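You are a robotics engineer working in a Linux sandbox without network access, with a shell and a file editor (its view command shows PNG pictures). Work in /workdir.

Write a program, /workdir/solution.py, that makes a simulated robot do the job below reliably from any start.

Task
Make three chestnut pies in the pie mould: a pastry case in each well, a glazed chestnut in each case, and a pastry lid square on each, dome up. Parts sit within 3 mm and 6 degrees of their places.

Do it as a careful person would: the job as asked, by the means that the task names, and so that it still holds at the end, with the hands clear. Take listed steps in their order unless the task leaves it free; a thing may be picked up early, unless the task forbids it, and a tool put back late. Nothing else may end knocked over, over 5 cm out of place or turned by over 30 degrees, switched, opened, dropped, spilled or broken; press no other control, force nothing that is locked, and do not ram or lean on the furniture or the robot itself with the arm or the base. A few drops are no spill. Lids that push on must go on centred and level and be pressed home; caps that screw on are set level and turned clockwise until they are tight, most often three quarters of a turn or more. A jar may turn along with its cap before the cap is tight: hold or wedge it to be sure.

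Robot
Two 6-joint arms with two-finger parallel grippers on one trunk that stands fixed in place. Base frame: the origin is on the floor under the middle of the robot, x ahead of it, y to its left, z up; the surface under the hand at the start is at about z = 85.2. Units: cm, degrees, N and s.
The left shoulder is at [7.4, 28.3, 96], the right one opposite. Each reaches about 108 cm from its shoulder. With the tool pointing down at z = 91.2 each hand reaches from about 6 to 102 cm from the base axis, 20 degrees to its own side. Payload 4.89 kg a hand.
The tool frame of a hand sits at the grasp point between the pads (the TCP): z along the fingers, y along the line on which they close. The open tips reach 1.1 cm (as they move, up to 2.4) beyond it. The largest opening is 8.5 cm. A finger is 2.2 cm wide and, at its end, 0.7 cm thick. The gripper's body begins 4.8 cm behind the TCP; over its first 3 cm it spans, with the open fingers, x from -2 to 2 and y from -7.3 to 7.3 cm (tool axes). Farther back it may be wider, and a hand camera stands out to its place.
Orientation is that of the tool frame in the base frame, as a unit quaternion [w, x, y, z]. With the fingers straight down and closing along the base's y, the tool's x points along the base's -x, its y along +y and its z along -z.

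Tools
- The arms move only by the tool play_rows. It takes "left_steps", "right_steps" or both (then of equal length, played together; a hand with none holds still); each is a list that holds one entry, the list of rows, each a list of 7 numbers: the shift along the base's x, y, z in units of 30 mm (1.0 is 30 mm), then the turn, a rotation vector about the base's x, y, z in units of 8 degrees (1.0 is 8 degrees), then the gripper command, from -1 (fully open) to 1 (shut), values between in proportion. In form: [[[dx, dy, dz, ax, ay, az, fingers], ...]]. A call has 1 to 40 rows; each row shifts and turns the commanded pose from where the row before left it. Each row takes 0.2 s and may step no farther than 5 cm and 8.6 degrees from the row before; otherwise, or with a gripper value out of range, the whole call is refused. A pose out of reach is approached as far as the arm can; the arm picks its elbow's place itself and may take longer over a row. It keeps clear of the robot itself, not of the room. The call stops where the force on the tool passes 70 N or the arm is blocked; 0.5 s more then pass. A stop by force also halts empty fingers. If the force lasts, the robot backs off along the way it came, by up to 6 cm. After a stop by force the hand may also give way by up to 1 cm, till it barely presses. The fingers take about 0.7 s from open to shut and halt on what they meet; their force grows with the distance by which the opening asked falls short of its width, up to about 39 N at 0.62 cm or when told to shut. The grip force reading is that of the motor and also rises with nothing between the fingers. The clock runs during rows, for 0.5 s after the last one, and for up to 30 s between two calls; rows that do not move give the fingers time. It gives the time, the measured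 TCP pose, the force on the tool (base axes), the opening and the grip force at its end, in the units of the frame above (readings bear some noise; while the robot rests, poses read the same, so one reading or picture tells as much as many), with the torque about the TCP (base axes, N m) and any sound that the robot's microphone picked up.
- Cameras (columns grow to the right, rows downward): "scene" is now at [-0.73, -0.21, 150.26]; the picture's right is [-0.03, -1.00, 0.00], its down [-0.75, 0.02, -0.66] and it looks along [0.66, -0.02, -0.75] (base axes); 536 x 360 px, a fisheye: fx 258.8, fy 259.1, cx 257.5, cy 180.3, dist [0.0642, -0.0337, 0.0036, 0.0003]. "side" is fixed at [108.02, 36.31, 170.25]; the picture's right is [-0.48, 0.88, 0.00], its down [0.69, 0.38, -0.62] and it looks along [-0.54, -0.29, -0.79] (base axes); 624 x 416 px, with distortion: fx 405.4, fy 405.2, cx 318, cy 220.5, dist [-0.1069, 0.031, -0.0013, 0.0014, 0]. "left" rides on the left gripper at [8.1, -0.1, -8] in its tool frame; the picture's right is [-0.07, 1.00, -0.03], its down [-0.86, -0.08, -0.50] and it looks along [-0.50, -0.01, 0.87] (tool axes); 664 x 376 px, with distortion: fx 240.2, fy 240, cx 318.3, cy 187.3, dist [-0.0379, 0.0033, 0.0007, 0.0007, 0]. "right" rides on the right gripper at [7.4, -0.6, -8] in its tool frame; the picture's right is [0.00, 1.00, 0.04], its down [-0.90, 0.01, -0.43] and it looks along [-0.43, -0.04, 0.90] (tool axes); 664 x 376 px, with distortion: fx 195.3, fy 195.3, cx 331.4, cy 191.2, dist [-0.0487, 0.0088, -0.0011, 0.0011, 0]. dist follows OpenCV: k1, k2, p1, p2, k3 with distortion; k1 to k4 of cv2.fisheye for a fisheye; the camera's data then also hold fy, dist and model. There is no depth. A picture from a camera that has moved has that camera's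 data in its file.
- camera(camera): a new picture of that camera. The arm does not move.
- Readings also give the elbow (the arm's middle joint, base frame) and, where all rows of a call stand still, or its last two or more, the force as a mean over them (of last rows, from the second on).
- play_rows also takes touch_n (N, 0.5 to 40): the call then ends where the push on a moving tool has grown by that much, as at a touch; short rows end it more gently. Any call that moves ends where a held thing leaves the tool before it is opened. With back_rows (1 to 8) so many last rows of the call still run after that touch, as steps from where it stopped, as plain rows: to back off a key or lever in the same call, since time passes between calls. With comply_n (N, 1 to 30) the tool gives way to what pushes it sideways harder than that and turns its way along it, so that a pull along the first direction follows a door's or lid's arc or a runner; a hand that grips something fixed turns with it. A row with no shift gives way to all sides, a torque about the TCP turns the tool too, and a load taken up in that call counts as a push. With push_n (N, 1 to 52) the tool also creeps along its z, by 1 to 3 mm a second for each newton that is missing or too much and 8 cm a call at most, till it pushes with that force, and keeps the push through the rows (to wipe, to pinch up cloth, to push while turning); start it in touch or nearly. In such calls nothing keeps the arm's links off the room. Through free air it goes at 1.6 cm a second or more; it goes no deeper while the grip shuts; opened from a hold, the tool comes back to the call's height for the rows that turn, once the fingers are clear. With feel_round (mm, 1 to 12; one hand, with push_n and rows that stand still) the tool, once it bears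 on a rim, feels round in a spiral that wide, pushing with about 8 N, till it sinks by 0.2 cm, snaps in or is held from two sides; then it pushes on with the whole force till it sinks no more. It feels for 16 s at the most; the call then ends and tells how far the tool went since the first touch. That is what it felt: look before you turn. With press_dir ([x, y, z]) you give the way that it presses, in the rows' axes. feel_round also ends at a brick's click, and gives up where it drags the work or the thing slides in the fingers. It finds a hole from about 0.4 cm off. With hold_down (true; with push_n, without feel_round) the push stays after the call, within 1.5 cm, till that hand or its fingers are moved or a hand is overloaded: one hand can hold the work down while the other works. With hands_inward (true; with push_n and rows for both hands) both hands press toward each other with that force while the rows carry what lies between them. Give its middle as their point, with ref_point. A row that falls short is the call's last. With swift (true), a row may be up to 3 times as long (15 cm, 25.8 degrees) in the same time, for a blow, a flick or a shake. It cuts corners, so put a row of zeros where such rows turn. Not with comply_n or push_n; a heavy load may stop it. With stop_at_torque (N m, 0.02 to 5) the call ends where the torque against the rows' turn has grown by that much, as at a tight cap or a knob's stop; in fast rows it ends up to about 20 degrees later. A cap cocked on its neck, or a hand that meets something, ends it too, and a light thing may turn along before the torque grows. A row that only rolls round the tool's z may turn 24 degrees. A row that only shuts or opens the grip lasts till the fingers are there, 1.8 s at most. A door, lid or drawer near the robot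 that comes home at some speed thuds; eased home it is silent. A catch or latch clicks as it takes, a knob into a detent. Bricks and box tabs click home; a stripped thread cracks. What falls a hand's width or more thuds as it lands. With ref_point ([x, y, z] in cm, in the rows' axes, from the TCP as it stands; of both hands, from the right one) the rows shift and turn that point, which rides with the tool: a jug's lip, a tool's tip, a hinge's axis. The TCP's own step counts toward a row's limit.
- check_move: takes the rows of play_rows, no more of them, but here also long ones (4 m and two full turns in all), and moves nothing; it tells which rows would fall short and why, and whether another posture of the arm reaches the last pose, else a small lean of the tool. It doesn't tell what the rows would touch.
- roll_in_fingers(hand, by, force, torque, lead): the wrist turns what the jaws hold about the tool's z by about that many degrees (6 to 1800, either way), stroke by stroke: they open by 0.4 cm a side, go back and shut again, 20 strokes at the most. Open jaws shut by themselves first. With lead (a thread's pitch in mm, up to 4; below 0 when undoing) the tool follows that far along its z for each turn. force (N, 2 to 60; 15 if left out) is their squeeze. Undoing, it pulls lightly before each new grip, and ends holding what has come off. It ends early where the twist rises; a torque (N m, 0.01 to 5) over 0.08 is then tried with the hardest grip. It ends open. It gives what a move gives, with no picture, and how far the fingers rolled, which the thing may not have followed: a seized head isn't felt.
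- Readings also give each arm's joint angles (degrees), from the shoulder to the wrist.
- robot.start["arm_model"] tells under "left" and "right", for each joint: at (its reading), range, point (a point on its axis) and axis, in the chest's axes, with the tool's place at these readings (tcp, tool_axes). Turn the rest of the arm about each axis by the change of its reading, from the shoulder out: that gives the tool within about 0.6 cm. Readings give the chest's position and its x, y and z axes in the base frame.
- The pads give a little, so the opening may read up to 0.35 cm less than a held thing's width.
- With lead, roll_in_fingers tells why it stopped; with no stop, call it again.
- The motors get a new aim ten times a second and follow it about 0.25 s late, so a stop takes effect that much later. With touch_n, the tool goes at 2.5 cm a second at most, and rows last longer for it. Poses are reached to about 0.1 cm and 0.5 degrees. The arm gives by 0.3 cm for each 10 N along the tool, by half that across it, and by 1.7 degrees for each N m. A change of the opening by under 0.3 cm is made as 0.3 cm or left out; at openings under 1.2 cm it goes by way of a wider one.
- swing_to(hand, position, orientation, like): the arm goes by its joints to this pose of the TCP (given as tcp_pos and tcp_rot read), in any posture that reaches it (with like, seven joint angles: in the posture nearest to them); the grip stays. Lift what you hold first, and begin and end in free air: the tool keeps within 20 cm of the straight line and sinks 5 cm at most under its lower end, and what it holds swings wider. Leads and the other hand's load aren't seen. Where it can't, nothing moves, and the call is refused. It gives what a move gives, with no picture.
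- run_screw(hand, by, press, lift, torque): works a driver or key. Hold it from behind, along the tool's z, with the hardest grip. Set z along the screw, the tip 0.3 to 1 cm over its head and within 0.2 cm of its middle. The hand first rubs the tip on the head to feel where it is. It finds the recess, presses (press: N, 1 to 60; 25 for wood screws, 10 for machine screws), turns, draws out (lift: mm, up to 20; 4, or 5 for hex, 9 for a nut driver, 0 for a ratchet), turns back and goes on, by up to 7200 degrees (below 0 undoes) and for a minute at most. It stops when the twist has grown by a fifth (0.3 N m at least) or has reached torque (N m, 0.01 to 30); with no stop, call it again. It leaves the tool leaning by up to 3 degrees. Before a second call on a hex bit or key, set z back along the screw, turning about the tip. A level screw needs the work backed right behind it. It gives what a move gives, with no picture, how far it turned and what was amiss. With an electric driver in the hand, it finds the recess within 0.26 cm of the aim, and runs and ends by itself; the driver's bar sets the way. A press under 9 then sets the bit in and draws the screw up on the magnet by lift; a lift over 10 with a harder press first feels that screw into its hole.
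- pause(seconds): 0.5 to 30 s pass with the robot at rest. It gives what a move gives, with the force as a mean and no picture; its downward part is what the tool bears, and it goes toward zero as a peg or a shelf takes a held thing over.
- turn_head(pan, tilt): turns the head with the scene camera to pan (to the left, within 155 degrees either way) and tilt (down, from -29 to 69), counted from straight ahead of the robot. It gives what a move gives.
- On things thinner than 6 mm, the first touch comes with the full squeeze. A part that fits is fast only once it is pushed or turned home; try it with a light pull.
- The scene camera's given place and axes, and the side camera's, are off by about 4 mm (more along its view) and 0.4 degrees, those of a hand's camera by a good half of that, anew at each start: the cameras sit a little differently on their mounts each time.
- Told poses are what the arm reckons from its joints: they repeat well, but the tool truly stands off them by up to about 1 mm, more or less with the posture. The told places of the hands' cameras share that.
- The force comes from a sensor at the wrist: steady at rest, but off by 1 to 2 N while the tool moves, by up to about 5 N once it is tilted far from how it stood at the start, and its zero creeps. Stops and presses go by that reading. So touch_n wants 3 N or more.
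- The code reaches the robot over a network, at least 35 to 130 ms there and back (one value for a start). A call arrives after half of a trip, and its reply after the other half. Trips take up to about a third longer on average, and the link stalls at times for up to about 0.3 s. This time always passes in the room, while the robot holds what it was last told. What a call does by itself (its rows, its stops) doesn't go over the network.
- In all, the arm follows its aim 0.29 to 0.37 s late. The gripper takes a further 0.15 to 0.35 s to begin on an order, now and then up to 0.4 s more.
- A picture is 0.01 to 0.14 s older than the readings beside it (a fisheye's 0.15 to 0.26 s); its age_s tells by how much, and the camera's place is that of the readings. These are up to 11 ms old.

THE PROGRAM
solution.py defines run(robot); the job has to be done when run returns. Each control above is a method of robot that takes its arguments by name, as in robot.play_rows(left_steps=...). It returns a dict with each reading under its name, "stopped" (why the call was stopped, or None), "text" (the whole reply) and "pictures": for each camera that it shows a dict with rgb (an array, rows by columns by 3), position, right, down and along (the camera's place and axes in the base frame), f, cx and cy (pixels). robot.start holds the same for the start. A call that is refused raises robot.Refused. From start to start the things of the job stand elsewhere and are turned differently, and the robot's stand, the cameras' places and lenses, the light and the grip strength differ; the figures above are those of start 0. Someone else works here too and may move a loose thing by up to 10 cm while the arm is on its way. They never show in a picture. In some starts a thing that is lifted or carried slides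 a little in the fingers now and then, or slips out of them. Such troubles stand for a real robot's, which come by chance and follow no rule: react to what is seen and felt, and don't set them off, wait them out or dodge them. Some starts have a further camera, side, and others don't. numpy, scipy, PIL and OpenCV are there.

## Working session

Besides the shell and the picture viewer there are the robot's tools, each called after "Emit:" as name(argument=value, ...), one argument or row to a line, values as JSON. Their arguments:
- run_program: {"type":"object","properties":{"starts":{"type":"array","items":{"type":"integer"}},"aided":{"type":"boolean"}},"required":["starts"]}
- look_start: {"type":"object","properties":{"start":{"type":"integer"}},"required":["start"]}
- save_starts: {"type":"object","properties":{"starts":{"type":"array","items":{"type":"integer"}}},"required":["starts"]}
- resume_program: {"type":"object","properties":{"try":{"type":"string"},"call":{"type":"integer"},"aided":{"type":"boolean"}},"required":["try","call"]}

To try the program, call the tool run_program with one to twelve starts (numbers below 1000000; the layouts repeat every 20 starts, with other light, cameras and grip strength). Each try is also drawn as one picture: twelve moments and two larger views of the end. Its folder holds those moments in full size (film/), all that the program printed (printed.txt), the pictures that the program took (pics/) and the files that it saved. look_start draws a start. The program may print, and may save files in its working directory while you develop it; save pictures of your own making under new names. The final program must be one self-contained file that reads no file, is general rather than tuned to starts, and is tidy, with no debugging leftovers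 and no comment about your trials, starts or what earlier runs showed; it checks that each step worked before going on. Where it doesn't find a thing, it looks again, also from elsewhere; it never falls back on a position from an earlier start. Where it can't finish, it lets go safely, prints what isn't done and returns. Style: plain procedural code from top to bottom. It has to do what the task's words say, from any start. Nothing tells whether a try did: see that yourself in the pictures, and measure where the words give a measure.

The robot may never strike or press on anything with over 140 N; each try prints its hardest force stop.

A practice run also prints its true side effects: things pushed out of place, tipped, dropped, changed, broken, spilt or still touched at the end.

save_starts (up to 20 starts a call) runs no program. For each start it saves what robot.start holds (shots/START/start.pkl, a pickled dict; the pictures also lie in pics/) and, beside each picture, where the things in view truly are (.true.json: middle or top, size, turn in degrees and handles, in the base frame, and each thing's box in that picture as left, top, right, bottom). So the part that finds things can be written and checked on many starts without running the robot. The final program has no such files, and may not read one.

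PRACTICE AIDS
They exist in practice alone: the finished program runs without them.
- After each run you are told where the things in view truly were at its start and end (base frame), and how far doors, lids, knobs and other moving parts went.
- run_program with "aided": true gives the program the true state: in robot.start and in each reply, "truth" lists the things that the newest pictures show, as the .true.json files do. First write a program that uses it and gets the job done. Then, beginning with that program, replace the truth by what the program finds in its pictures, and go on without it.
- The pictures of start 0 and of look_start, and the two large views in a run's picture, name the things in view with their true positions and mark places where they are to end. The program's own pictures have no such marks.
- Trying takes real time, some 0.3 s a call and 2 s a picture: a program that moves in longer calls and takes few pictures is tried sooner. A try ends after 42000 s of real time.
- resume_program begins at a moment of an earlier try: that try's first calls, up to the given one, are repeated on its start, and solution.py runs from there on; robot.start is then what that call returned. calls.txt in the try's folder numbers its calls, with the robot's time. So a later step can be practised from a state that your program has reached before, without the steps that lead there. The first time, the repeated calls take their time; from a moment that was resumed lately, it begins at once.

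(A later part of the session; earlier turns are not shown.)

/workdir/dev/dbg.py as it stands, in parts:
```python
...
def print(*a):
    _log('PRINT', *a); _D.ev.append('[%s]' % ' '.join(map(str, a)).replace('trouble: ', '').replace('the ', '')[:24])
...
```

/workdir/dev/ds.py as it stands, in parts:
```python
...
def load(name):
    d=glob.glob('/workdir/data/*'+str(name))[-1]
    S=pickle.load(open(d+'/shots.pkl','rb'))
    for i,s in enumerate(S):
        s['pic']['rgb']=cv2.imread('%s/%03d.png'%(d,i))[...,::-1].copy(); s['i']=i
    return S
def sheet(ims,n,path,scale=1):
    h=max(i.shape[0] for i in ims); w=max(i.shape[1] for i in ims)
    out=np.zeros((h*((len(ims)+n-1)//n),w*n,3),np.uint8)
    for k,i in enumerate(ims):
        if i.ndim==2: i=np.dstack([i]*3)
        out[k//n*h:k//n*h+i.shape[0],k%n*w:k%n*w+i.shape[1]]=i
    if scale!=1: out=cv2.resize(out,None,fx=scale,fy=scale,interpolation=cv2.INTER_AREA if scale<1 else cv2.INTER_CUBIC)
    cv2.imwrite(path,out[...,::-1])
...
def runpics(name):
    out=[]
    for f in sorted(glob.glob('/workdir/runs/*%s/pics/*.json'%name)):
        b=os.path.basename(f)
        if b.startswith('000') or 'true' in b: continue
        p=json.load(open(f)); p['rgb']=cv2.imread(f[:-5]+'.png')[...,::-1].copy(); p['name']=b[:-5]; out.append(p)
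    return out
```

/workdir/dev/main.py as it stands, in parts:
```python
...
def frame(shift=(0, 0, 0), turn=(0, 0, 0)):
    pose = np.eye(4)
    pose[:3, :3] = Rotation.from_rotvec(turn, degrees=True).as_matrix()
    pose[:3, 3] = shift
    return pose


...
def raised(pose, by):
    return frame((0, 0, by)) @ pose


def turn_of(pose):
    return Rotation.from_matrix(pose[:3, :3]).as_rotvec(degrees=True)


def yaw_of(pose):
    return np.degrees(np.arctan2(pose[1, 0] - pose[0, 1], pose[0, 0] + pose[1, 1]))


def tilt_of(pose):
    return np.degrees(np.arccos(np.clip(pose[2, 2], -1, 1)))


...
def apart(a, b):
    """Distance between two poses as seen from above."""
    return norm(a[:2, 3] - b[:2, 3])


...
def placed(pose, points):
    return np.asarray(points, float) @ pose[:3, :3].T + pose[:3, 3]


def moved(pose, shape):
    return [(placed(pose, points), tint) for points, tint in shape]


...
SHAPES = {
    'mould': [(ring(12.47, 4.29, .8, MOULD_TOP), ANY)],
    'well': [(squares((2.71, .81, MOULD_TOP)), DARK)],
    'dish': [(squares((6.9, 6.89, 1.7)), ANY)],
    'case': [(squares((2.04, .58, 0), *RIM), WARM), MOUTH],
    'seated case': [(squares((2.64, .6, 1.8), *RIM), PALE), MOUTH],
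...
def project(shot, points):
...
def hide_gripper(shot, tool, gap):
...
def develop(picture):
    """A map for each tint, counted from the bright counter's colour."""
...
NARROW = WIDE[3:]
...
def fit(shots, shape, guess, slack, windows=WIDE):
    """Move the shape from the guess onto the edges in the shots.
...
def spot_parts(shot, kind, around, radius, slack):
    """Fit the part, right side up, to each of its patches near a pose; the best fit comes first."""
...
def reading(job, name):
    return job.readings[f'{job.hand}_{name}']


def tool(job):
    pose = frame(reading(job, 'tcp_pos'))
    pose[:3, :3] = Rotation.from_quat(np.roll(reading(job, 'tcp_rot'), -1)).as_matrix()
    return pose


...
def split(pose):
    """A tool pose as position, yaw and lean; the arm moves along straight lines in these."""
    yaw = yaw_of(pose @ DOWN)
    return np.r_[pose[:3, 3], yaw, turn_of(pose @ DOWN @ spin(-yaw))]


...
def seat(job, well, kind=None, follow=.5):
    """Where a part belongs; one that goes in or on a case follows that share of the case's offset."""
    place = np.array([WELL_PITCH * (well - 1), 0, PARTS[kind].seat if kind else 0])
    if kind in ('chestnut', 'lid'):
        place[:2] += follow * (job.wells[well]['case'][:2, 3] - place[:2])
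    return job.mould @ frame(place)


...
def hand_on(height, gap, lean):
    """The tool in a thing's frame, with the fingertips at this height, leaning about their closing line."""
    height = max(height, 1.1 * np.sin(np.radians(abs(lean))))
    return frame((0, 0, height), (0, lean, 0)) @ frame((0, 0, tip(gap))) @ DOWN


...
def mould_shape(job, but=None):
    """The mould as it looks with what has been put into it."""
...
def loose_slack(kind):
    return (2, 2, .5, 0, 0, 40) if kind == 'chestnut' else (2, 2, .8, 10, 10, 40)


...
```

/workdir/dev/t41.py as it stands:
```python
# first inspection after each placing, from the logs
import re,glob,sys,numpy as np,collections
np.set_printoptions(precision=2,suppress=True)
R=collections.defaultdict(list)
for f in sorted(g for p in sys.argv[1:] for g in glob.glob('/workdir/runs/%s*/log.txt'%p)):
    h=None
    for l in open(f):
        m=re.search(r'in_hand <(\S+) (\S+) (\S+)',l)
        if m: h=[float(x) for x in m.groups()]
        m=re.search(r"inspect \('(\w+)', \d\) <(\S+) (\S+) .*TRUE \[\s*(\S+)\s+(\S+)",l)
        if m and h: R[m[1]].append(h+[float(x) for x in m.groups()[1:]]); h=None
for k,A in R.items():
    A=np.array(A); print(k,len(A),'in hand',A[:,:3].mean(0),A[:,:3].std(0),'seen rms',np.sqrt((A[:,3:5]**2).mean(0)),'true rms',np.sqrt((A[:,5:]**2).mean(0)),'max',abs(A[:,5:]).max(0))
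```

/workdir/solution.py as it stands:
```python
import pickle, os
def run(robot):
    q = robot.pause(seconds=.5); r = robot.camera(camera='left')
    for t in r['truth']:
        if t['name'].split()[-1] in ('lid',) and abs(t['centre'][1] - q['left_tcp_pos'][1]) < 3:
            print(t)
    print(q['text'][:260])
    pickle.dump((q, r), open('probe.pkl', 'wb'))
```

```bash
cd /workdir && cp dev/main.py solution.py && cat > dev/t60.py <<'E'
import sys; sys.path.insert(0,'dev')
import glob,pickle,cv2,numpy as np, ds
from main import *
np.set_printoptions(precision=2,suppress=True,linewidth=200)
q,r=pickle.load(open('runs/062_start916/probe.pkl','rb'))
job=Record(hand='left',readings=q); T=tool(job); gap=reading(job,'finger_gap')
mount=pickle.load(open('data/061_start916/shots.pkl','rb'))[-2]['mount']
shot=develop(r['pictures']['left']); shot.eye=shot.eye@mount; hide_gripper(shot,T,gap)
hold=hand_on(.02,5.25,0); guess=T@inv(hold); true=np.array([62.5,-8,91.8])
ims=[]
for sq in (.94,.96,.98,1):
  shape=moved(np.diag([1,sq,1,1]),SHAPES['lid'])
  for slack in ((.4,.1,.25,2,6,2),(1,.1,1,2,15,2)):
    fits=[fit([shot],shape,guess@frame((x,0,z)),slack,NARROW) for x in (0,-.5,.5) for z in (0,-.4,-.8)]
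    for f in sorted(fits,key=quality)[::-1][:4]: print(sq,slack[0],(placed(f.pose,(0,0,.9))-true)@guess[:3,:3],turn_of(inv(guess)@f.pose),'%.2f %.2f'%(f.outer,f.inner))
    f=max(fits,key=quality); im=cv2.resize(r['pictures']['left']['rgb'],None,fx=4,fy=4,interpolation=cv2.INTER_CUBIC)
    for b,_ in moved(f.pose,shape): cv2.polylines(im,[cv2.convexHull((project(shot,b)*4+1.5).astype(np.int32))],True,(255,0,0),1)
    ims.append(im[560:1240,1080:1720])
ds.sheet(ims,4,'v/ih.png',.75)
E
python3 dev/t60.py
```

```text
0.94 0.4 [-0.27  0.08  0.28] [ 0.17 -8.97  0.38] 0.70 0.92
0.94 0.4 [-0.2   0.08  0.22] [ 0.07 -9.23  0.31] 0.67 0.93
0.94 0.4 [-0.13  0.08  0.13] [ 0.12 -9.57  0.31] 0.66 0.93
0.94 0.4 [-0.35  0.07  0.38] [ 0.   -8.5   0.35] 0.67 0.92
0.94 1 [-0.23  0.08  0.24] [ 0.09 -9.31  0.32] 0.70 0.92
0.94 1 [-0.23  0.08  0.24] [ 0.08 -9.31  0.33] 0.70 0.92
0.94 1 [-0.22  0.08  0.22] [ 0.14 -9.35  0.33] 0.69 0.93
0.94 1 [-0.2   0.08  0.2 ] [ 0.05 -9.4   0.3 ] 0.68 0.93
0.96 0.4 [ 0.05  0.09 -0.06] [  0.09 -10.18   0.31] 0.62 0.94
0.96 0.4 [-0.01  0.09 -0.01] [  0.17 -10.     0.36] 0.61 0.93
0.96 0.4 [ 0.03  0.09 -0.05] [  0.18 -10.17   0.35] 0.60 0.92
0.96 0.4 [-0.31  0.06  0.35] [-0.22 -8.62  0.4 ] 0.57 0.92
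0.96 1 [ 0.04  0.09 -0.04] [  0.08 -10.25   0.31] 0.63 0.94
0.96 1 [ 0.05  0.09 -0.05] [  0.11 -10.28   0.31] 0.62 0.94
0.96 1 [ 0.03  0.09 -0.05] [  0.1  -10.33   0.29] 0.61 0.91
0.96 1 [-0.09  0.08  0.05] [  0.01 -10.     0.31] 0.59 0.91
0.98 0.4 [ 0.16  0.1  -0.18] [  0.1  -10.71   0.26] 0.61 0.95
0.98 0.4 [ 0.09  0.09 -0.12] [  0.08 -10.5    0.32] 0.59 0.93
0.98 0.4 [ 0.13  0.1  -0.16] [  0.17 -10.65   0.33] 0.59 0.93
0.98 0.4 [-0.41  0.06  0.46] [-0.62 -8.22  0.01] 0.54 0.89
0.98 1 [ 0.16  0.1  -0.19] [  0.1  -10.86   0.28] 0.61 0.95
0.98 1 [ 0.18  0.1  -0.21] [  0.1  -10.94   0.26] 0.61 0.95
0.98 1 [ 0.16  0.1  -0.19] [  0.14 -10.89   0.31] 0.61 0.93
0.98 1 [ 0.05  0.09 -0.13] [ -0.02 -10.64   0.33] 0.49 0.91
1 0.4 [ 0.27  0.1  -0.31] [  0.04 -11.25   0.21] 0.58 0.93
1 0.4 [ 0.23  0.1  -0.28] [  0.07 -11.13   0.31] 0.58 0.91
1 0.4 [ 0.16  0.09 -0.21] [ -0.06 -10.86   0.31] 0.54 0.92
1 0.4 [-0.38  0.05  0.41] [-0.77 -8.57 -0.06] 0.52 0.86
1 1 [ 0.3   0.1  -0.35] [  0.07 -11.56   0.24] 0.59 0.93
1 1 [ 0.34  0.1  -0.39] [  0.04 -11.69   0.19] 0.58 0.94
1 1 [ 0.29  0.1  -0.34] [  0.1  -11.54   0.26] 0.59 0.92
1 1 [-0.38  0.05  0.42] [-0.75 -8.62 -0.02] 0.51 0.86
```

View /workdir/v/ih.png

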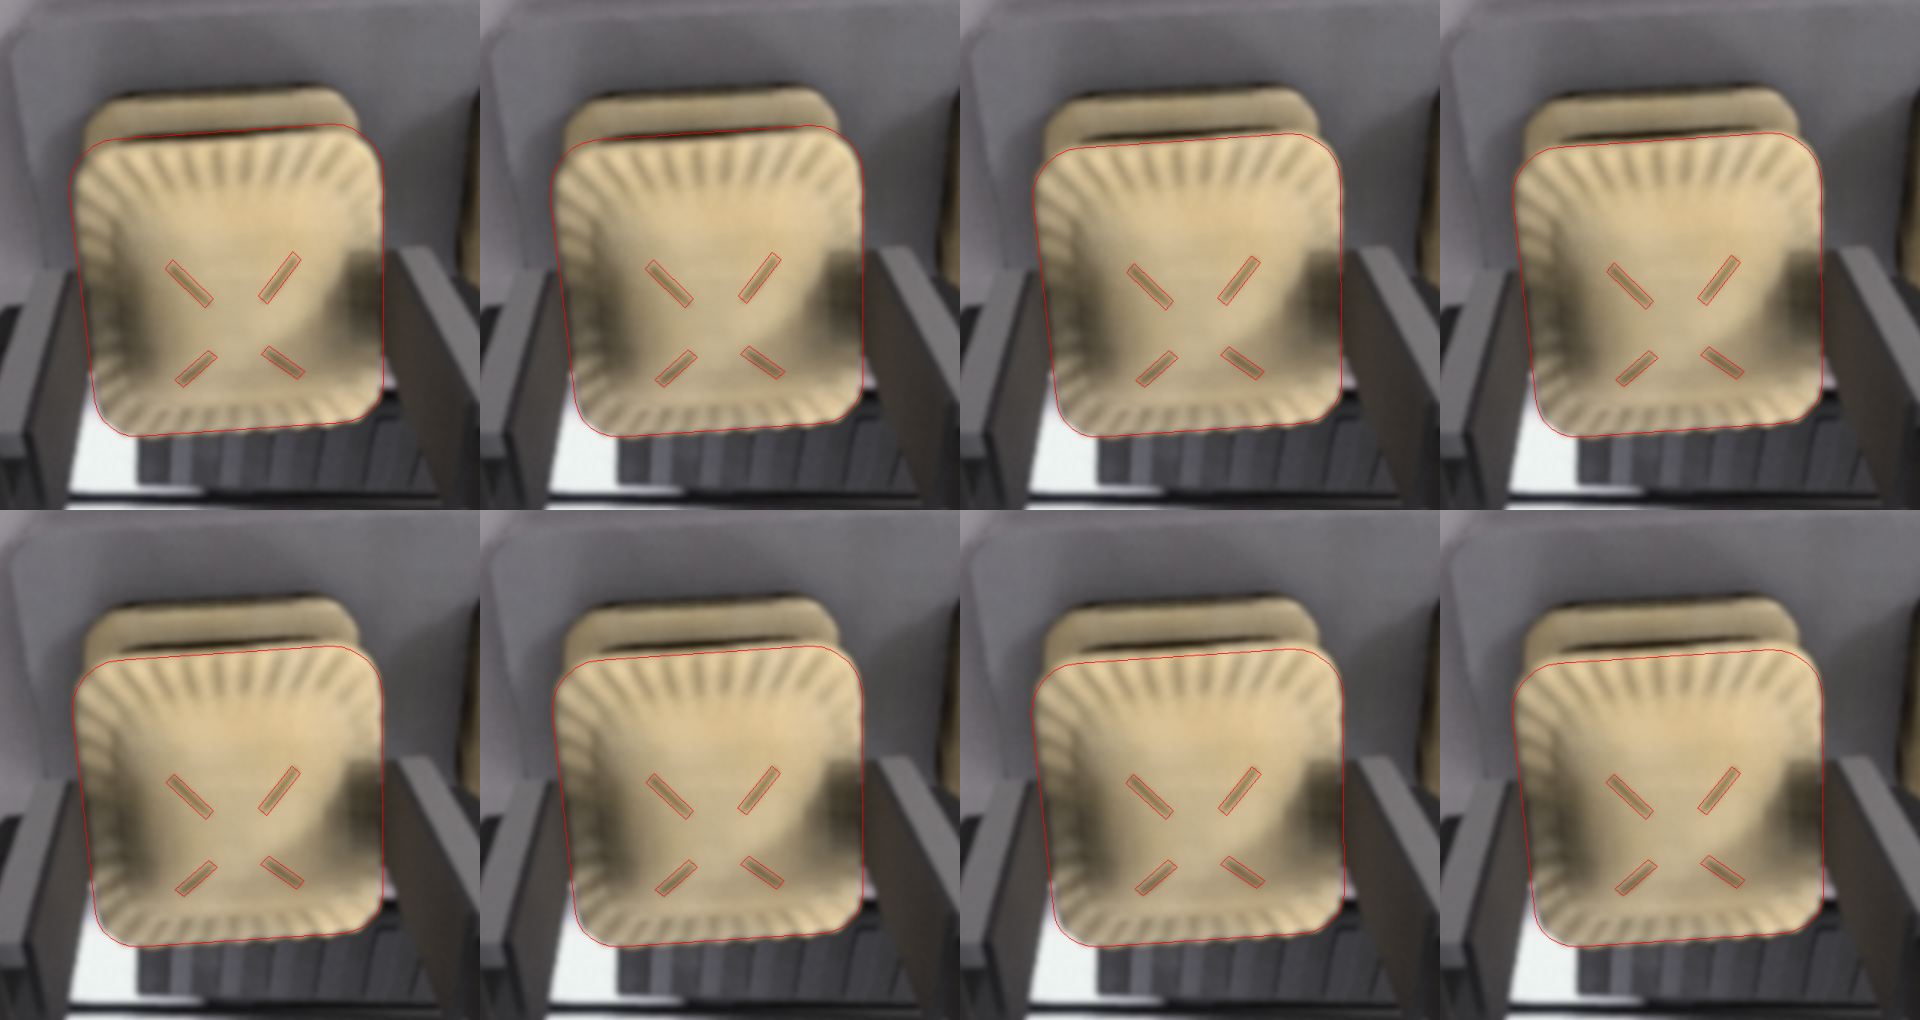

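```bash
cd /workdir && python3 dev/t41.py 04 053 061; grep -h "inspect ('lid'" runs/053*/log.txt runs/061*/log.txt | cut -c1-130 | head -40; cat runs/045*/printed.txt runs/046*/printed.txt | cut -c1-200; grep -h " track " runs/04[56]*/log.txt | awk '{print $3, $(NF-2), $(NF-1), $NF}' | sed 's/ [ois]/ /g' | python3 -c "
import sys,numpy as np
L=[l.split() for l in sys.stdin]
for k in ('True','False'):
    A=np.array([list(map(float,l[1:])) for l in L if l[0]==k]); print(k,len(A)); 
    if len(A): print(np.percentile(A,[0,1,5,25,50,100],axis=0))
"
```

```text
case 38 in hand [ 0.01  0.01 -0.05] [0.06 0.02 0.04] seen rms [0.05 0.05] true rms [0.07 0.06] max [0.17 0.14]
chestnut 39 in hand [-0.04  0.01  0.03] [0.06 0.02 0.06] seen rms [0.31 0.16] true rms [0.3  0.17] max [0.54 0.33]
lid 40 in hand [ 0.07  0.   -0.15] [0.12 0.02 0.13] seen rms [0.06 0.15] true rms [0.06 0.15] max [0.18 0.55]
420    inspect ('lid', 0) None  88.63 y132.7 t2.2> o0.98 i0.21 s1.00 TRUE None
422    inspect ('lid', 1) None 5 88.74 y42.9 t3.5> o0.95 i0.18 s1.00 TRUE None
424    inspect ('lid', 2) None 7 88.74 y43.1 t3.8> o0.95 i0.36 s1.00 TRUE None
526    inspect ('lid', 0) None 1 89.36 y60.4 t6.2> o0.18 i0.45 s1.00 TRUE None
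527    inspect ('lid', 1) None 4 88.69 y42.9 t3.4> o0.95 i0.19 s1.00 TRUE None
529    inspect ('lid', 2) None 2 88.80 y42.5 t5.7> o0.87 i0.33 s1.00 TRUE None
562    inspect ('lid', 1) <-0.12 0.16 3.30 y-2.1 t0.0> 9 89.36 y40.8 t0.5> o0.99 i0.93 s1.00 TRUE [-0.15  0.14  0.   -1.89  0.  ]
579    inspect ('lid', 1) <-0.03 -0.05 3.30 y-2.1 t0.0> 4 89.48 y41.0 t0.6> o0.85 i0.93 s1.00 TRUE [-0.07 -0.07  0.   -1.92  0.  ]
614    inspect ('lid', 0) <0.00 0.08 3.30 y0.3 t0.0> 3 89.38 y43.3 t0.6> o0.99 i0.94 s1.00 TRUE [-0.01  0.13  0.    0.06  0.  ]
654    inspect ('lid', 2) <0.02 0.01 3.30 y90.0 t0.0>  89.41 y133.0 t0.3> o0.98 i0.93 s1.00 TRUE [ 0.08 -0.06  0.    0.05  0.  ]
656    inspect ('lid', 0) <0.00 0.07 3.30 y0.3 t0.0> 3 89.39 y43.3 t0.5> o0.99 i0.93 s1.00 TRUE [-0.01  0.13  0.    0.07  0.  ]
658    inspect ('lid', 1) <-0.03 -0.06 3.30 y-2.1 t0.0> 4 89.49 y41.0 t0.5> o0.85 i0.93 s1.00 TRUE [-0.07 -0.07  0.   -1.89  0.  ]
660    inspect ('lid', 2) <0.03 0.00 3.30 y-0.1 t0.0> 3 89.43 y42.9 t0.4> o0.97 i0.93 s1.00 TRUE [ 0.08 -0.05  0.    0.07  0.  ]
381    inspect ('lid', 0) <-0.00 0.06 3.30 y89.9 t0.0> 38 88.50 y3.8 t0.8> o0.92 i0.96 s1.00 TRUE [-0.01  0.14 -0.    0.23  0.  ]
415    inspect ('lid', 1) None  87.65 y-85.9 t4.2> o0.95 i0.23 s1.00 TRUE None
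417    inspect ('lid', 2) None  87.70 y-87.3 t4.4> o0.87 i0.32 s1.00 TRUE None
452    inspect ('lid', 1) None  87.68 y-85.0 t6.5> o0.86 i0.27 s1.00 TRUE None
454    inspect ('lid', 2) None  87.69 y-87.0 t2.9> o0.97 i0.33 s1.00 TRUE None
557    inspect ('lid', 1) <-0.01 -0.03 3.30 y90.1 t0.0> 81 88.48 y3.9 t0.7> o0.93 i0.96 s1.00 TRUE [ 0.01  0.1  -0.    0.2   0.  ]
597    inspect ('lid', 2) <-0.07 0.10 3.30 y0.4 t0.0>  88.54 y-85.8 t0.7> o0.81 i0.96 s1.00 TRUE [-0.07  0.17 -0.    0.24  0.  ]
599    inspect ('lid', 0) <0.00 0.05 3.30 y-0.1 t0.0>  88.46 y-86.3 t0.7> o0.95 i0.97 s1.00 TRUE [-0.01  0.14 -0.    0.25  0.  ]
601    inspect ('lid', 1) <-0.03 -0.02 3.30 y0.2 t0.0>  88.49 y-86.1 t0.7> o0.94 i0.96 s1.00 TRUE [ 0.01  0.1  -0.    0.3   0.  ]
603    inspect ('lid', 2) <-0.06 0.11 3.30 y0.3 t0.0>  88.55 y-85.9 t0.8> o0.79 i0.95 s1.00 TRUE [-0.07  0.18 -0.    0.31  0.  ]
372    inspect ('lid', 0) None 8 88.31 y36.9 t6.9> o0.84 i0.17 s1.00 TRUE None
374    inspect ('lid', 1) None 8 88.13 y38.5 t3.8> o0.66 i0.21 s1.00 TRUE None
376    inspect ('lid', 2) None 2 88.14 y38.1 t3.3> o0.97 i0.34 s1.00 TRUE None
411    inspect ('lid', 2) <0.03 -0.02 3.30 y-0.4 t0.0> 1 88.91 y37.6 t0.8> o0.94 i0.94 s1.00 TRUE [ 0.   -0.05  0.    0.1   0.  ]
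462    inspect ('lid', 0) None 6 88.16 y38.2 t4.1> o0.94 i0.33 s1.00 TRUE None
464    inspect ('lid', 1) None 5 88.10 y36.5 t2.5> o0.97 i0.30 s1.00 TRUE None
500    inspect ('lid', 1) <0.04 0.01 3.30 y90.4 t0.0>  88.86 y128.3 t0.6> o0.97 i0.94 s1.00 TRUE [0.   0.   0.   1.14 0.  ]
538    inspect ('lid', 0) <0.06 -0.02 3.30 y-0.5 t0.0> 6 88.93 y37.6 t1.0> o0.89 i0.94 s1.00 TRUE [ 0.02 -0.09  0.    0.11  0.  ]
539    inspect ('lid', 0) <0.06 -0.03 3.30 y-0.5 t0.0> 6 88.94 y37.6 t1.1> o0.89 i0.94 s1.00 TRUE [ 0.02 -0.09  0.    0.11  0.  ]
541    inspect ('lid', 1) <0.04 0.02 3.30 y0.4 t0.0> 4 88.83 y38.3 t0.5> o0.97 i0.95 s1.00 TRUE [-0.    0.    0.    1.15  0.  ]
543    inspect ('lid', 2) <0.04 -0.01 3.30 y-0.4 t0.0> 0 88.89 y37.7 t0.8> o0.95 i0.94 s1.00 TRUE [ 0.   -0.04  0.    0.12  0.  ]
438    inspect ('lid', 2) <-0.03 0.11 3.30 y0.0 t0.0> 88.75 y-145.4 t0.6> o0.86 i0.98 s1.00 TRUE [-0.02  0.08  0.    0.5   0.  ]
470    inspect ('lid', 0) <-0.06 0.02 3.30 y0.2 t0.0> 88.67 y-145.4 t0.3> o0.93 i0.98 s1.00 TRUE [-0.07 -0.02  0.    0.5   0.  ]
502    inspect ('lid', 1) <-0.01 0.10 3.30 y0.3 t0.0> 88.75 y-145.2 t0.7> o0.89 i0.97 s1.00 TRUE [0.06 0.08 0.   0.5  0.  ]
503    inspect ('lid', 0) <-0.07 0.02 3.30 y0.2 t0.0> 88.72 y-145.4 t0.5> o0.94 i0.98 s1.00 TRUE [-0.07 -0.02  0.    0.5   0.  ]
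505    inspect ('lid', 1) <-0.02 0.09 3.30 y0.2 t0.0> 88.73 y-145.3 t0.7> o0.88 i0.97 s1.00 TRUE [0.06 0.08 0.   0.5  0.  ]
507    inspect ('lid', 2) <-0.04 0.07 3.30 y0.2 t0.0> 88.74 y-145.3 t0.5> o0.86 i0.97 s1.00 TRUE [-0.02  0.07  0.    0.44  0.  ]
M ca C F !pick ca ca ca / ch N N N ch N T T N N N ch N N / li li li /
BAD -- -- -- | -- -- -- | -- -- -- | 65 pics
M ca C F ca ca / ch N N N ch D ch N ch / li !pick li li li /
BAD -- -- -- | -- -- -- | -- -- -- | 62 pics
M ca C F ca ca / ch N N ch N ch N N / li li A li /
BAD -- -- -- | -- -- -- | -- -- -- | 60 pics
M ca C F ca !pick ca ca / ch D ch N ch N N ch N N / li li li /
BAD -- -- -- | -- -- -- | -- -- -- | 63 pics
M ca C F ca ca C F / ch N ch N N ch N N / li A li li /
BAD -- -- -- | -- -- -- | -- -- -- | 64 pics
M ca C F ca ca / ch N ch D T !pick ch N ch D ch N N / li li li /
BAD -- -- -- | -- -- -- | -- -- -- | 62 pics
M ca C F ca ca / ch D ch D ch N ch ch N / li li li /
BAD -- -- -- | -- -- -- | -- -- -- | 60 pics
M ca C F ca ca / ch D ch D T !pick ch D ch N ch D ch N N ch N / li !check !check !check li li S(t0) U(c1 l0 r0) li li /
BAD -- -- -- | -- -- -- | -- -- -- | 79 pics
M ca C F ca ca / ch ch D ch N ch D ch N N N / li li slip !check !check li slip !check !check li S(t170) U(c11 l60 r-90) slip li li C F li li li li li li li S(none) li li li li /
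BAD -- -- -- | -- -- -- | -- -- -- | 109 pics
M ca C F ca ca / ch N ch T [fingers met something on] ch D ch N ch T [fingers met something on] ch T [fingers met something on] ch D ch N N / li li li /
BAD -- -- -- | -- -- -- | -- -- -- | 68 pics
M ca C F ca ca / ch D ch N N ch N N ch D ch N / li li li /
M ca C F ca ca / ch ch D ch N T N ch D ch / li li li A /
M ca C F ca ca slip [a case slipped out of fi] !check ca S(t21) U(c0 l0 r0) ca / ch N ch D ch N N ch D ch N / li li li /
M ca C F ca ca / ch N N ch D ch N N N ch D ch / li li li /
M ca C F ca ca / ch D ch ch N N ch N N / N li li li /
M ca C F ca ca ca / ch D ch N ch N ch N / li li li /
M ca C F ca ca ca S(none) ca ca ca / ch D ch N ch N N ch D ch N N / li li li /
M ca C F ca ca C F / ch D ch N N ch N N ch N / li li li /
M ca C F !pick ca ca ca / ch D ch D ch N ch N N ch N T N / li li li /
M ca C F ca ca / ch N N ch D ch N ch N N / li li li /
True 641
[[0.47  0.72  0.49 ]
 [0.534 0.76  0.624]
 [0.58  0.79  0.69 ]
 [0.68  0.84  0.79 ]
 [0.75  0.88  1.   ]
 [0.99  0.99  1.   ]]
False 0
```

```bash
cd /workdir && cat > dev/t61.py <<'E'
import sys; sys.path.insert(0,'dev')
import glob,pickle,cv2,numpy as np, ds
from main import *
np.set_printoptions(precision=2,suppress=True,linewidth=200)
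s=pickle.load(open('data/061_start913/shots.pkl','rb'))[-2]
job=Record(mould=s['mould'],wells=s['wells'],hand='left',counters={})
print(job.mould[:3,3],yaw_of(job.mould))
w=min(range(3),key=lambda w:seat(job,w)[0,3]); job.wells[w].pop('lid')
for p in ds.runpics('055_start913'):
    if int(p['name'][:3]) not in (322,349,351,353,355,357,359): continue
    shot=develop(p); shot.eye=shot.eye@s['mount']
    f=fit([shot],mould_shape(job),job.mould,(.3,.3,.1,0,0,.5),NARROW); g=fit([shot],SHAPES['mould'],job.mould,(.3,.3,.1,0,0,.5),NARROW)
    print(p['name'],'all %.2f %.2f d%.2f'%(f.outer,f.inner,apart(f.pose,job.mould)),'outline %.2f d%.2f'%(g.outer,apart(g.pose,job.mould)))
    for f in spot_parts(shot,'lid',raised(job.mould,3.3),14,loose_slack('lid')): print('    ',placed(f.pose,(0,0,.9)),'t%.0f o%.2f i%.2f'%(tilt_of(f.pose),f.outer,f.inner))
E
python3 dev/t61.py
```

```text
[65.27 -7.51 85.41] -142.14004254416398Traceback (most recent call last):
  File "/workdir/dev/t61.py", line 8, in <module>
    w=min(range(3),key=lambda w:seat(job,w)[0,3]); job.wells[w].pop('lid')
                                                   ~~~~~~~~~~~~~~~~^^^^^^^
KeyError: 'lid'
```

```bash
cd /workdir && sed -i "s/'rb'))\[-2\]/'rb'))[-1]; s['mount']=s['state']['mounts']['left']/" dev/t61.py && python3 dev/t61.py; grep -B14 -A3 "ADJUST" runs/045_start51[24]/log.txt runs/046_start601/log.txt | cut -d/ -f3- | cut -c1-170
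```

```text
[65.32 -7.5  85.41] -142.23338943672002
322_left all 0.58 0.81 d0.01 outline 0.62 d0.03
     [65.31 -7.47 89.73] t1 o0.95 i0.96
     [71.53 -2.59 90.12] t1 o0.73 i0.92
     [ 58.86 -12.57  88.89] t2 o0.78 i0.23
349_left all 0.70 0.32 d0.07 outline 0.77 d0.05
     [65.73 -6.57 90.55] t0 o0.50 i0.94
     [ 58.73 -12.64  88.82] t9 o0.69 i0.31
     [71.   -2.85 89.79] t9 o0.68 i0.03
     [63.93 -8.36 90.14] t6 o0.35 i0.22
351_left all 0.77 0.31 d0.05 outline 0.84 d0.07
     [65.74 -6.51 90.61] t1 o0.46 i0.91
     [ 58.88 -12.47  89.16] t2 o0.69 i0.18
     [71.57 -2.41 89.54] t6 o0.61 i0.26
353_left all 0.78 0.37 d0.10 outline 0.82 d0.08
     [ 58.79 -12.48  89.32] t5 o0.69 i0.34
     [71.55 -2.41 89.63] t4 o0.66 i0.21
355_left all 0.81 0.36 d0.09 outline 0.84 d0.08
     [65.78 -6.55 90.41] t2 o0.43 i0.65
     [71.63 -2.4  89.68] t2 o0.69 i0.13
     [ 59.05 -12.28  89.59] t1 o0.68 i0.09
     [68.85 -4.64 89.58] t2 o0.30 i0.14
357_left all 0.82 0.38 d0.04 outline 0.86 d0.04
     [ 58.87 -12.54  89.52] t2 o0.73 i0.30
     [71.43 -2.62 89.93] t4 o0.65 i0.24
     [65.91 -6.43 90.01] t1 o0.29 i0.58
359_left all 0.60 0.27 d0.23 outline 0.59 d0.20
     [70.97 -1.08 89.81] t2 o0.30 i0.25
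     [62.59 -4.41 89.5 ] t4 o0.03 i0.35
log.txt-374 PICK  lid way(left c0 <37.06 1.66 84.99 y23.1 t0.0> q270 lean0 w0) 
log.txt-377   pic 48 pick
log.txt-380    grip 6.60 6.6 0.0 [1.2, -0.2, 1.2] <37.06 1.67 90.81 y-66.7 t0.3> err [0.   0.01 0.02]
log.txt-387    grip 5.25 5.31 1.4 [0.3, -0.6, 1.9] <37.03 1.69 87.03 y-66.7 t0.2> err [-0.03  0.03 -0.02]
log.txt-387    pick  -> True
log.txt-387 PLACE  lid way(left c0 <37.06 1.66 84.99 y23.1 t0.0> q270 lean0 w0)
log.txt-393   pic 49 place
log.txt-393    in_hand <0.07 -0.03 -0.08 y-0.2 t0.2>  o0.62 i0.95 s0.67 5.31 1.5
log.txt-393    track True <54.98 26.47 84.21 y-95.5 t0.0> o0.57 i0.83 s0.74
log.txt-401    grip 6.60 6.63 0.0 [0.6, -0.1, 0.9] <55.82 34.62 89.73 y-5.5 t0.2> err [ 0.11 -0.01  0.05]
log.txt-403    place  -> True
log.txt-405   pic 50 inspect
log.txt-405    track True <54.98 26.47 84.22 y-95.5 t0.0> o0.62 i0.88 s1.00
log.txt-405    inspect ('lid', 0) <0.04 0.20 3.30 y-0.1 t0.0>  87.77 y-95.6 t0.6> o0.74 i0.94 s1.00 TRUE None
log.txt:405 ADJUST  lid 0 <55.96 34.57 87.49 y-95.6 t0.0>
log.txt-409    grip 6.60 6.63 0.1 [0.9, -0.2, 0.9] <56.00 34.56 92.13 y-5.5 t0.4> err [ 0.04 -0.01  0.01]
log.txt-415    grip 5.25 5.28 2.3 [0.9, -0.4, 0.8] <55.97 34.54 89.73 y-5.5 t0.4> err [ 0.01 -0.03  0.01]
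log.txt-420    grip 6.60 6.57 0.0 [1.1, -0.5, 0.2] <55.74 34.59 89.77 y-5.5 t0.5> err [-0.02  0.01  0.05]
--
log.txt-384 PICK  lid way(right c0 <46.46 23.68 84.72 y3.2 t0.0> q90 lean0 w2) 
log.txt-388   pic 48 pick
log.txt-390    grip 6.60 6.62 0.1 [-0.4, 0.2, 0.6] <46.50 23.68 90.64 y93.0 t0.2> err [ 0.04 -0.    0.02]
log.txt-397    grip 5.25 5.29 1.4 [0.0, 0.4, 0.7] <46.49 23.68 86.75 y93.0 t0.2> err [-0.02  0.   -0.01]
log.txt-397    pick  -> True
log.txt-397 PLACE  lid way(right c0 <46.46 23.68 84.72 y3.2 t0.0> q90 lean0 w2)
log.txt-404   pic 49 place
log.txt-404    in_hand <0.01 -0.00 -0.06 y-0.1 t0.4>  o0.58 i0.95 s0.67 5.29 1.5
log.txt-404    track True <71.72 0.64 84.08 y-86.9 t0.0> o0.65 i0.86 s0.75
log.txt-411    grip 6.60 6.7 0.0 [0.3, 0.2, 0.6] <72.27 -7.47 89.53 y3.3 t0.4> err [0.05 0.01 0.03]
log.txt-413    place  -> True
log.txt-415   pic 50 inspect
log.txt-415    track True <71.71 0.66 84.07 y-86.9 t0.0> o0.89 i0.86 s1.00
log.txt-415    inspect ('lid', 2) <-0.05 0.24 3.30 y-0.4 t0.0>  87.56 y-87.0 t1.3> o0.85 i0.94 s1.00 TRUE None
log.txt:415 ADJUST  lid 2 <72.38 -7.47 87.32 y-87.3 t0.0>
log.txt-419    grip 6.60 6.62 0.1 [-0.2, 0.2, 0.7] <72.40 -7.48 91.94 y2.7 t0.2> err [ 0.02 -0.01 -0.01]
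log.txt-425    grip 5.25 5.29 1.9 [0.4, 0.1, 2.1] <72.39 -7.49 89.57 y2.3 t0.2> err [ 0.01 -0.02  0.02]
log.txt-430    grip 6.60 6.55 0.0 [0.3, 0.2, 0.6] <72.19 -7.51 89.56 y2.7 t0.2> err [-0.02 -0.04  0.01]
--
log.txt-446 PICK  lid way(left c4 <88.82 10.87 86.00 y66.1 t0.0> q270 lean0 w1) 
log.txt-449   pic 53 pick
log.txt-451    grip 6.60 6.64 0.2 [0.7, -0.6, 0.2] <88.85 10.91 91.99 y-23.9 t0.2> err [ 0.03  0.04 -0.01]
log.txt-458    grip 5.25 5.27 1.1 [0.6, -0.7, 1.3] <88.83 10.83 88.17 y-23.9 t0.3> err [ 0.01 -0.03  0.05]
log.txt-458    pick  -> True
log.txt-458 PLACE  lid way(left c4 <88.82 10.87 86.00 y66.1 t0.0> q270 lean0 w1)
log.txt-464   pic 54 place
log.txt-464    in_hand <0.04 0.03 -0.09 y0.2 t0.5>  o0.51 i0.94 s0.66 5.27 1.5
log.txt-464    track True <71.38 -10.03 85.44 y48.1 t0.0> o0.78 i0.92 s0.67
log.txt-471    grip 6.60 6.68 0.0 [1.0, -0.6, 0.4] <71.35 -9.91 90.92 y-42.3 t0.6> err [0.03 0.   0.02]
log.txt-473    place  -> True
log.txt-478   pic 55 inspect
log.txt-478    track True <71.33 -10.03 85.38 y48.2 t0.0> o0.89 i0.88 s0.74
log.txt-478    inspect ('lid', 1) <0.12 0.16 3.30 y-0.2 t0.0> 2 88.77 y47.9 t0.6> o0.99 i0.95 s1.00 TRUE None
log.txt:478 ADJUST  lid 1 <71.29 -9.84 88.70 y47.9 t0.0>
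log.txt-485    grip 6.60 6.64 0.0 [0.5, -0.6, 0.6] <71.31 -9.88 93.34 y-42.3 t0.3> err [ 0.02 -0.04  0.01]
log.txt-491    grip 5.25 5.27 1.9 [0.6, -0.6, 1.6] <71.32 -9.80 90.97 y-41.8 t0.2> err [0.03 0.04 0.04]
log.txt-496    grip 6.60 6.55 0.0 [0.6, -0.5, 0.2] <71.30 -9.92 90.98 y-41.8 t0.4> err [-0.01  0.01  0.05]
```

```bash
cd /workdir && cat > dev/t62.py <<'E'
import sys; sys.path.insert(0,'dev')
import glob,pickle,cv2,numpy as np, ds
from main import *
np.set_printoptions(precision=2,suppress=True,linewidth=200)
rng=np.random.default_rng(0); A=[];B=[]
for d in sorted(glob.glob('data/04[2-6]*')+glob.glob('data/0[56]*')):
    S=pickle.load(open(d+'/shots.pkl','rb'))
    i=[k for k,s in enumerate(S) if s['tag']=='follow_mould']
    if not i or S[i[0]+4]['hand']!=S[i[0]]['hand']: continue
    s,n=S[i[0]],S[i[0]+4]; s['pic']['rgb']=cv2.imread('%s/%03d.png'%(d,i[0]))[...,::-1].copy()
    shot=develop(s['pic']); shot.eye=shot.eye@n['mount']; hide_gripper(shot,s['tool'],s['gap']); M=n['mould']
    g=fit([shot],SHAPES['mould'],M,(.3,.3,.1,0,0,.5),NARROW); A.append([g.outer,apart(g.pose,M)])
    for k in range(40):
        a=rng.uniform(0,6.3); W=M@frame(rng.uniform(1.5,10)*np.array([np.cos(a),np.sin(a),0]),(0,0,rng.normal(0,5)))
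        g=fit([shot],SHAPES['mould'],W,(.3,.3,.1,0,0,.5),NARROW); B.append(g.outer)
print(len(A),np.percentile(A,[0,5,25,50,100],axis=0).T, np.percentile(B,[50,90,99,99.7,100]))
E
python3 dev/t62.py
```

```text
33 [[0.4  0.42 0.5  0.57 0.9 ]
 [0.01 0.01 0.02 0.05 0.2 ]] [0.14 0.25 0.44 0.51 0.59]
```

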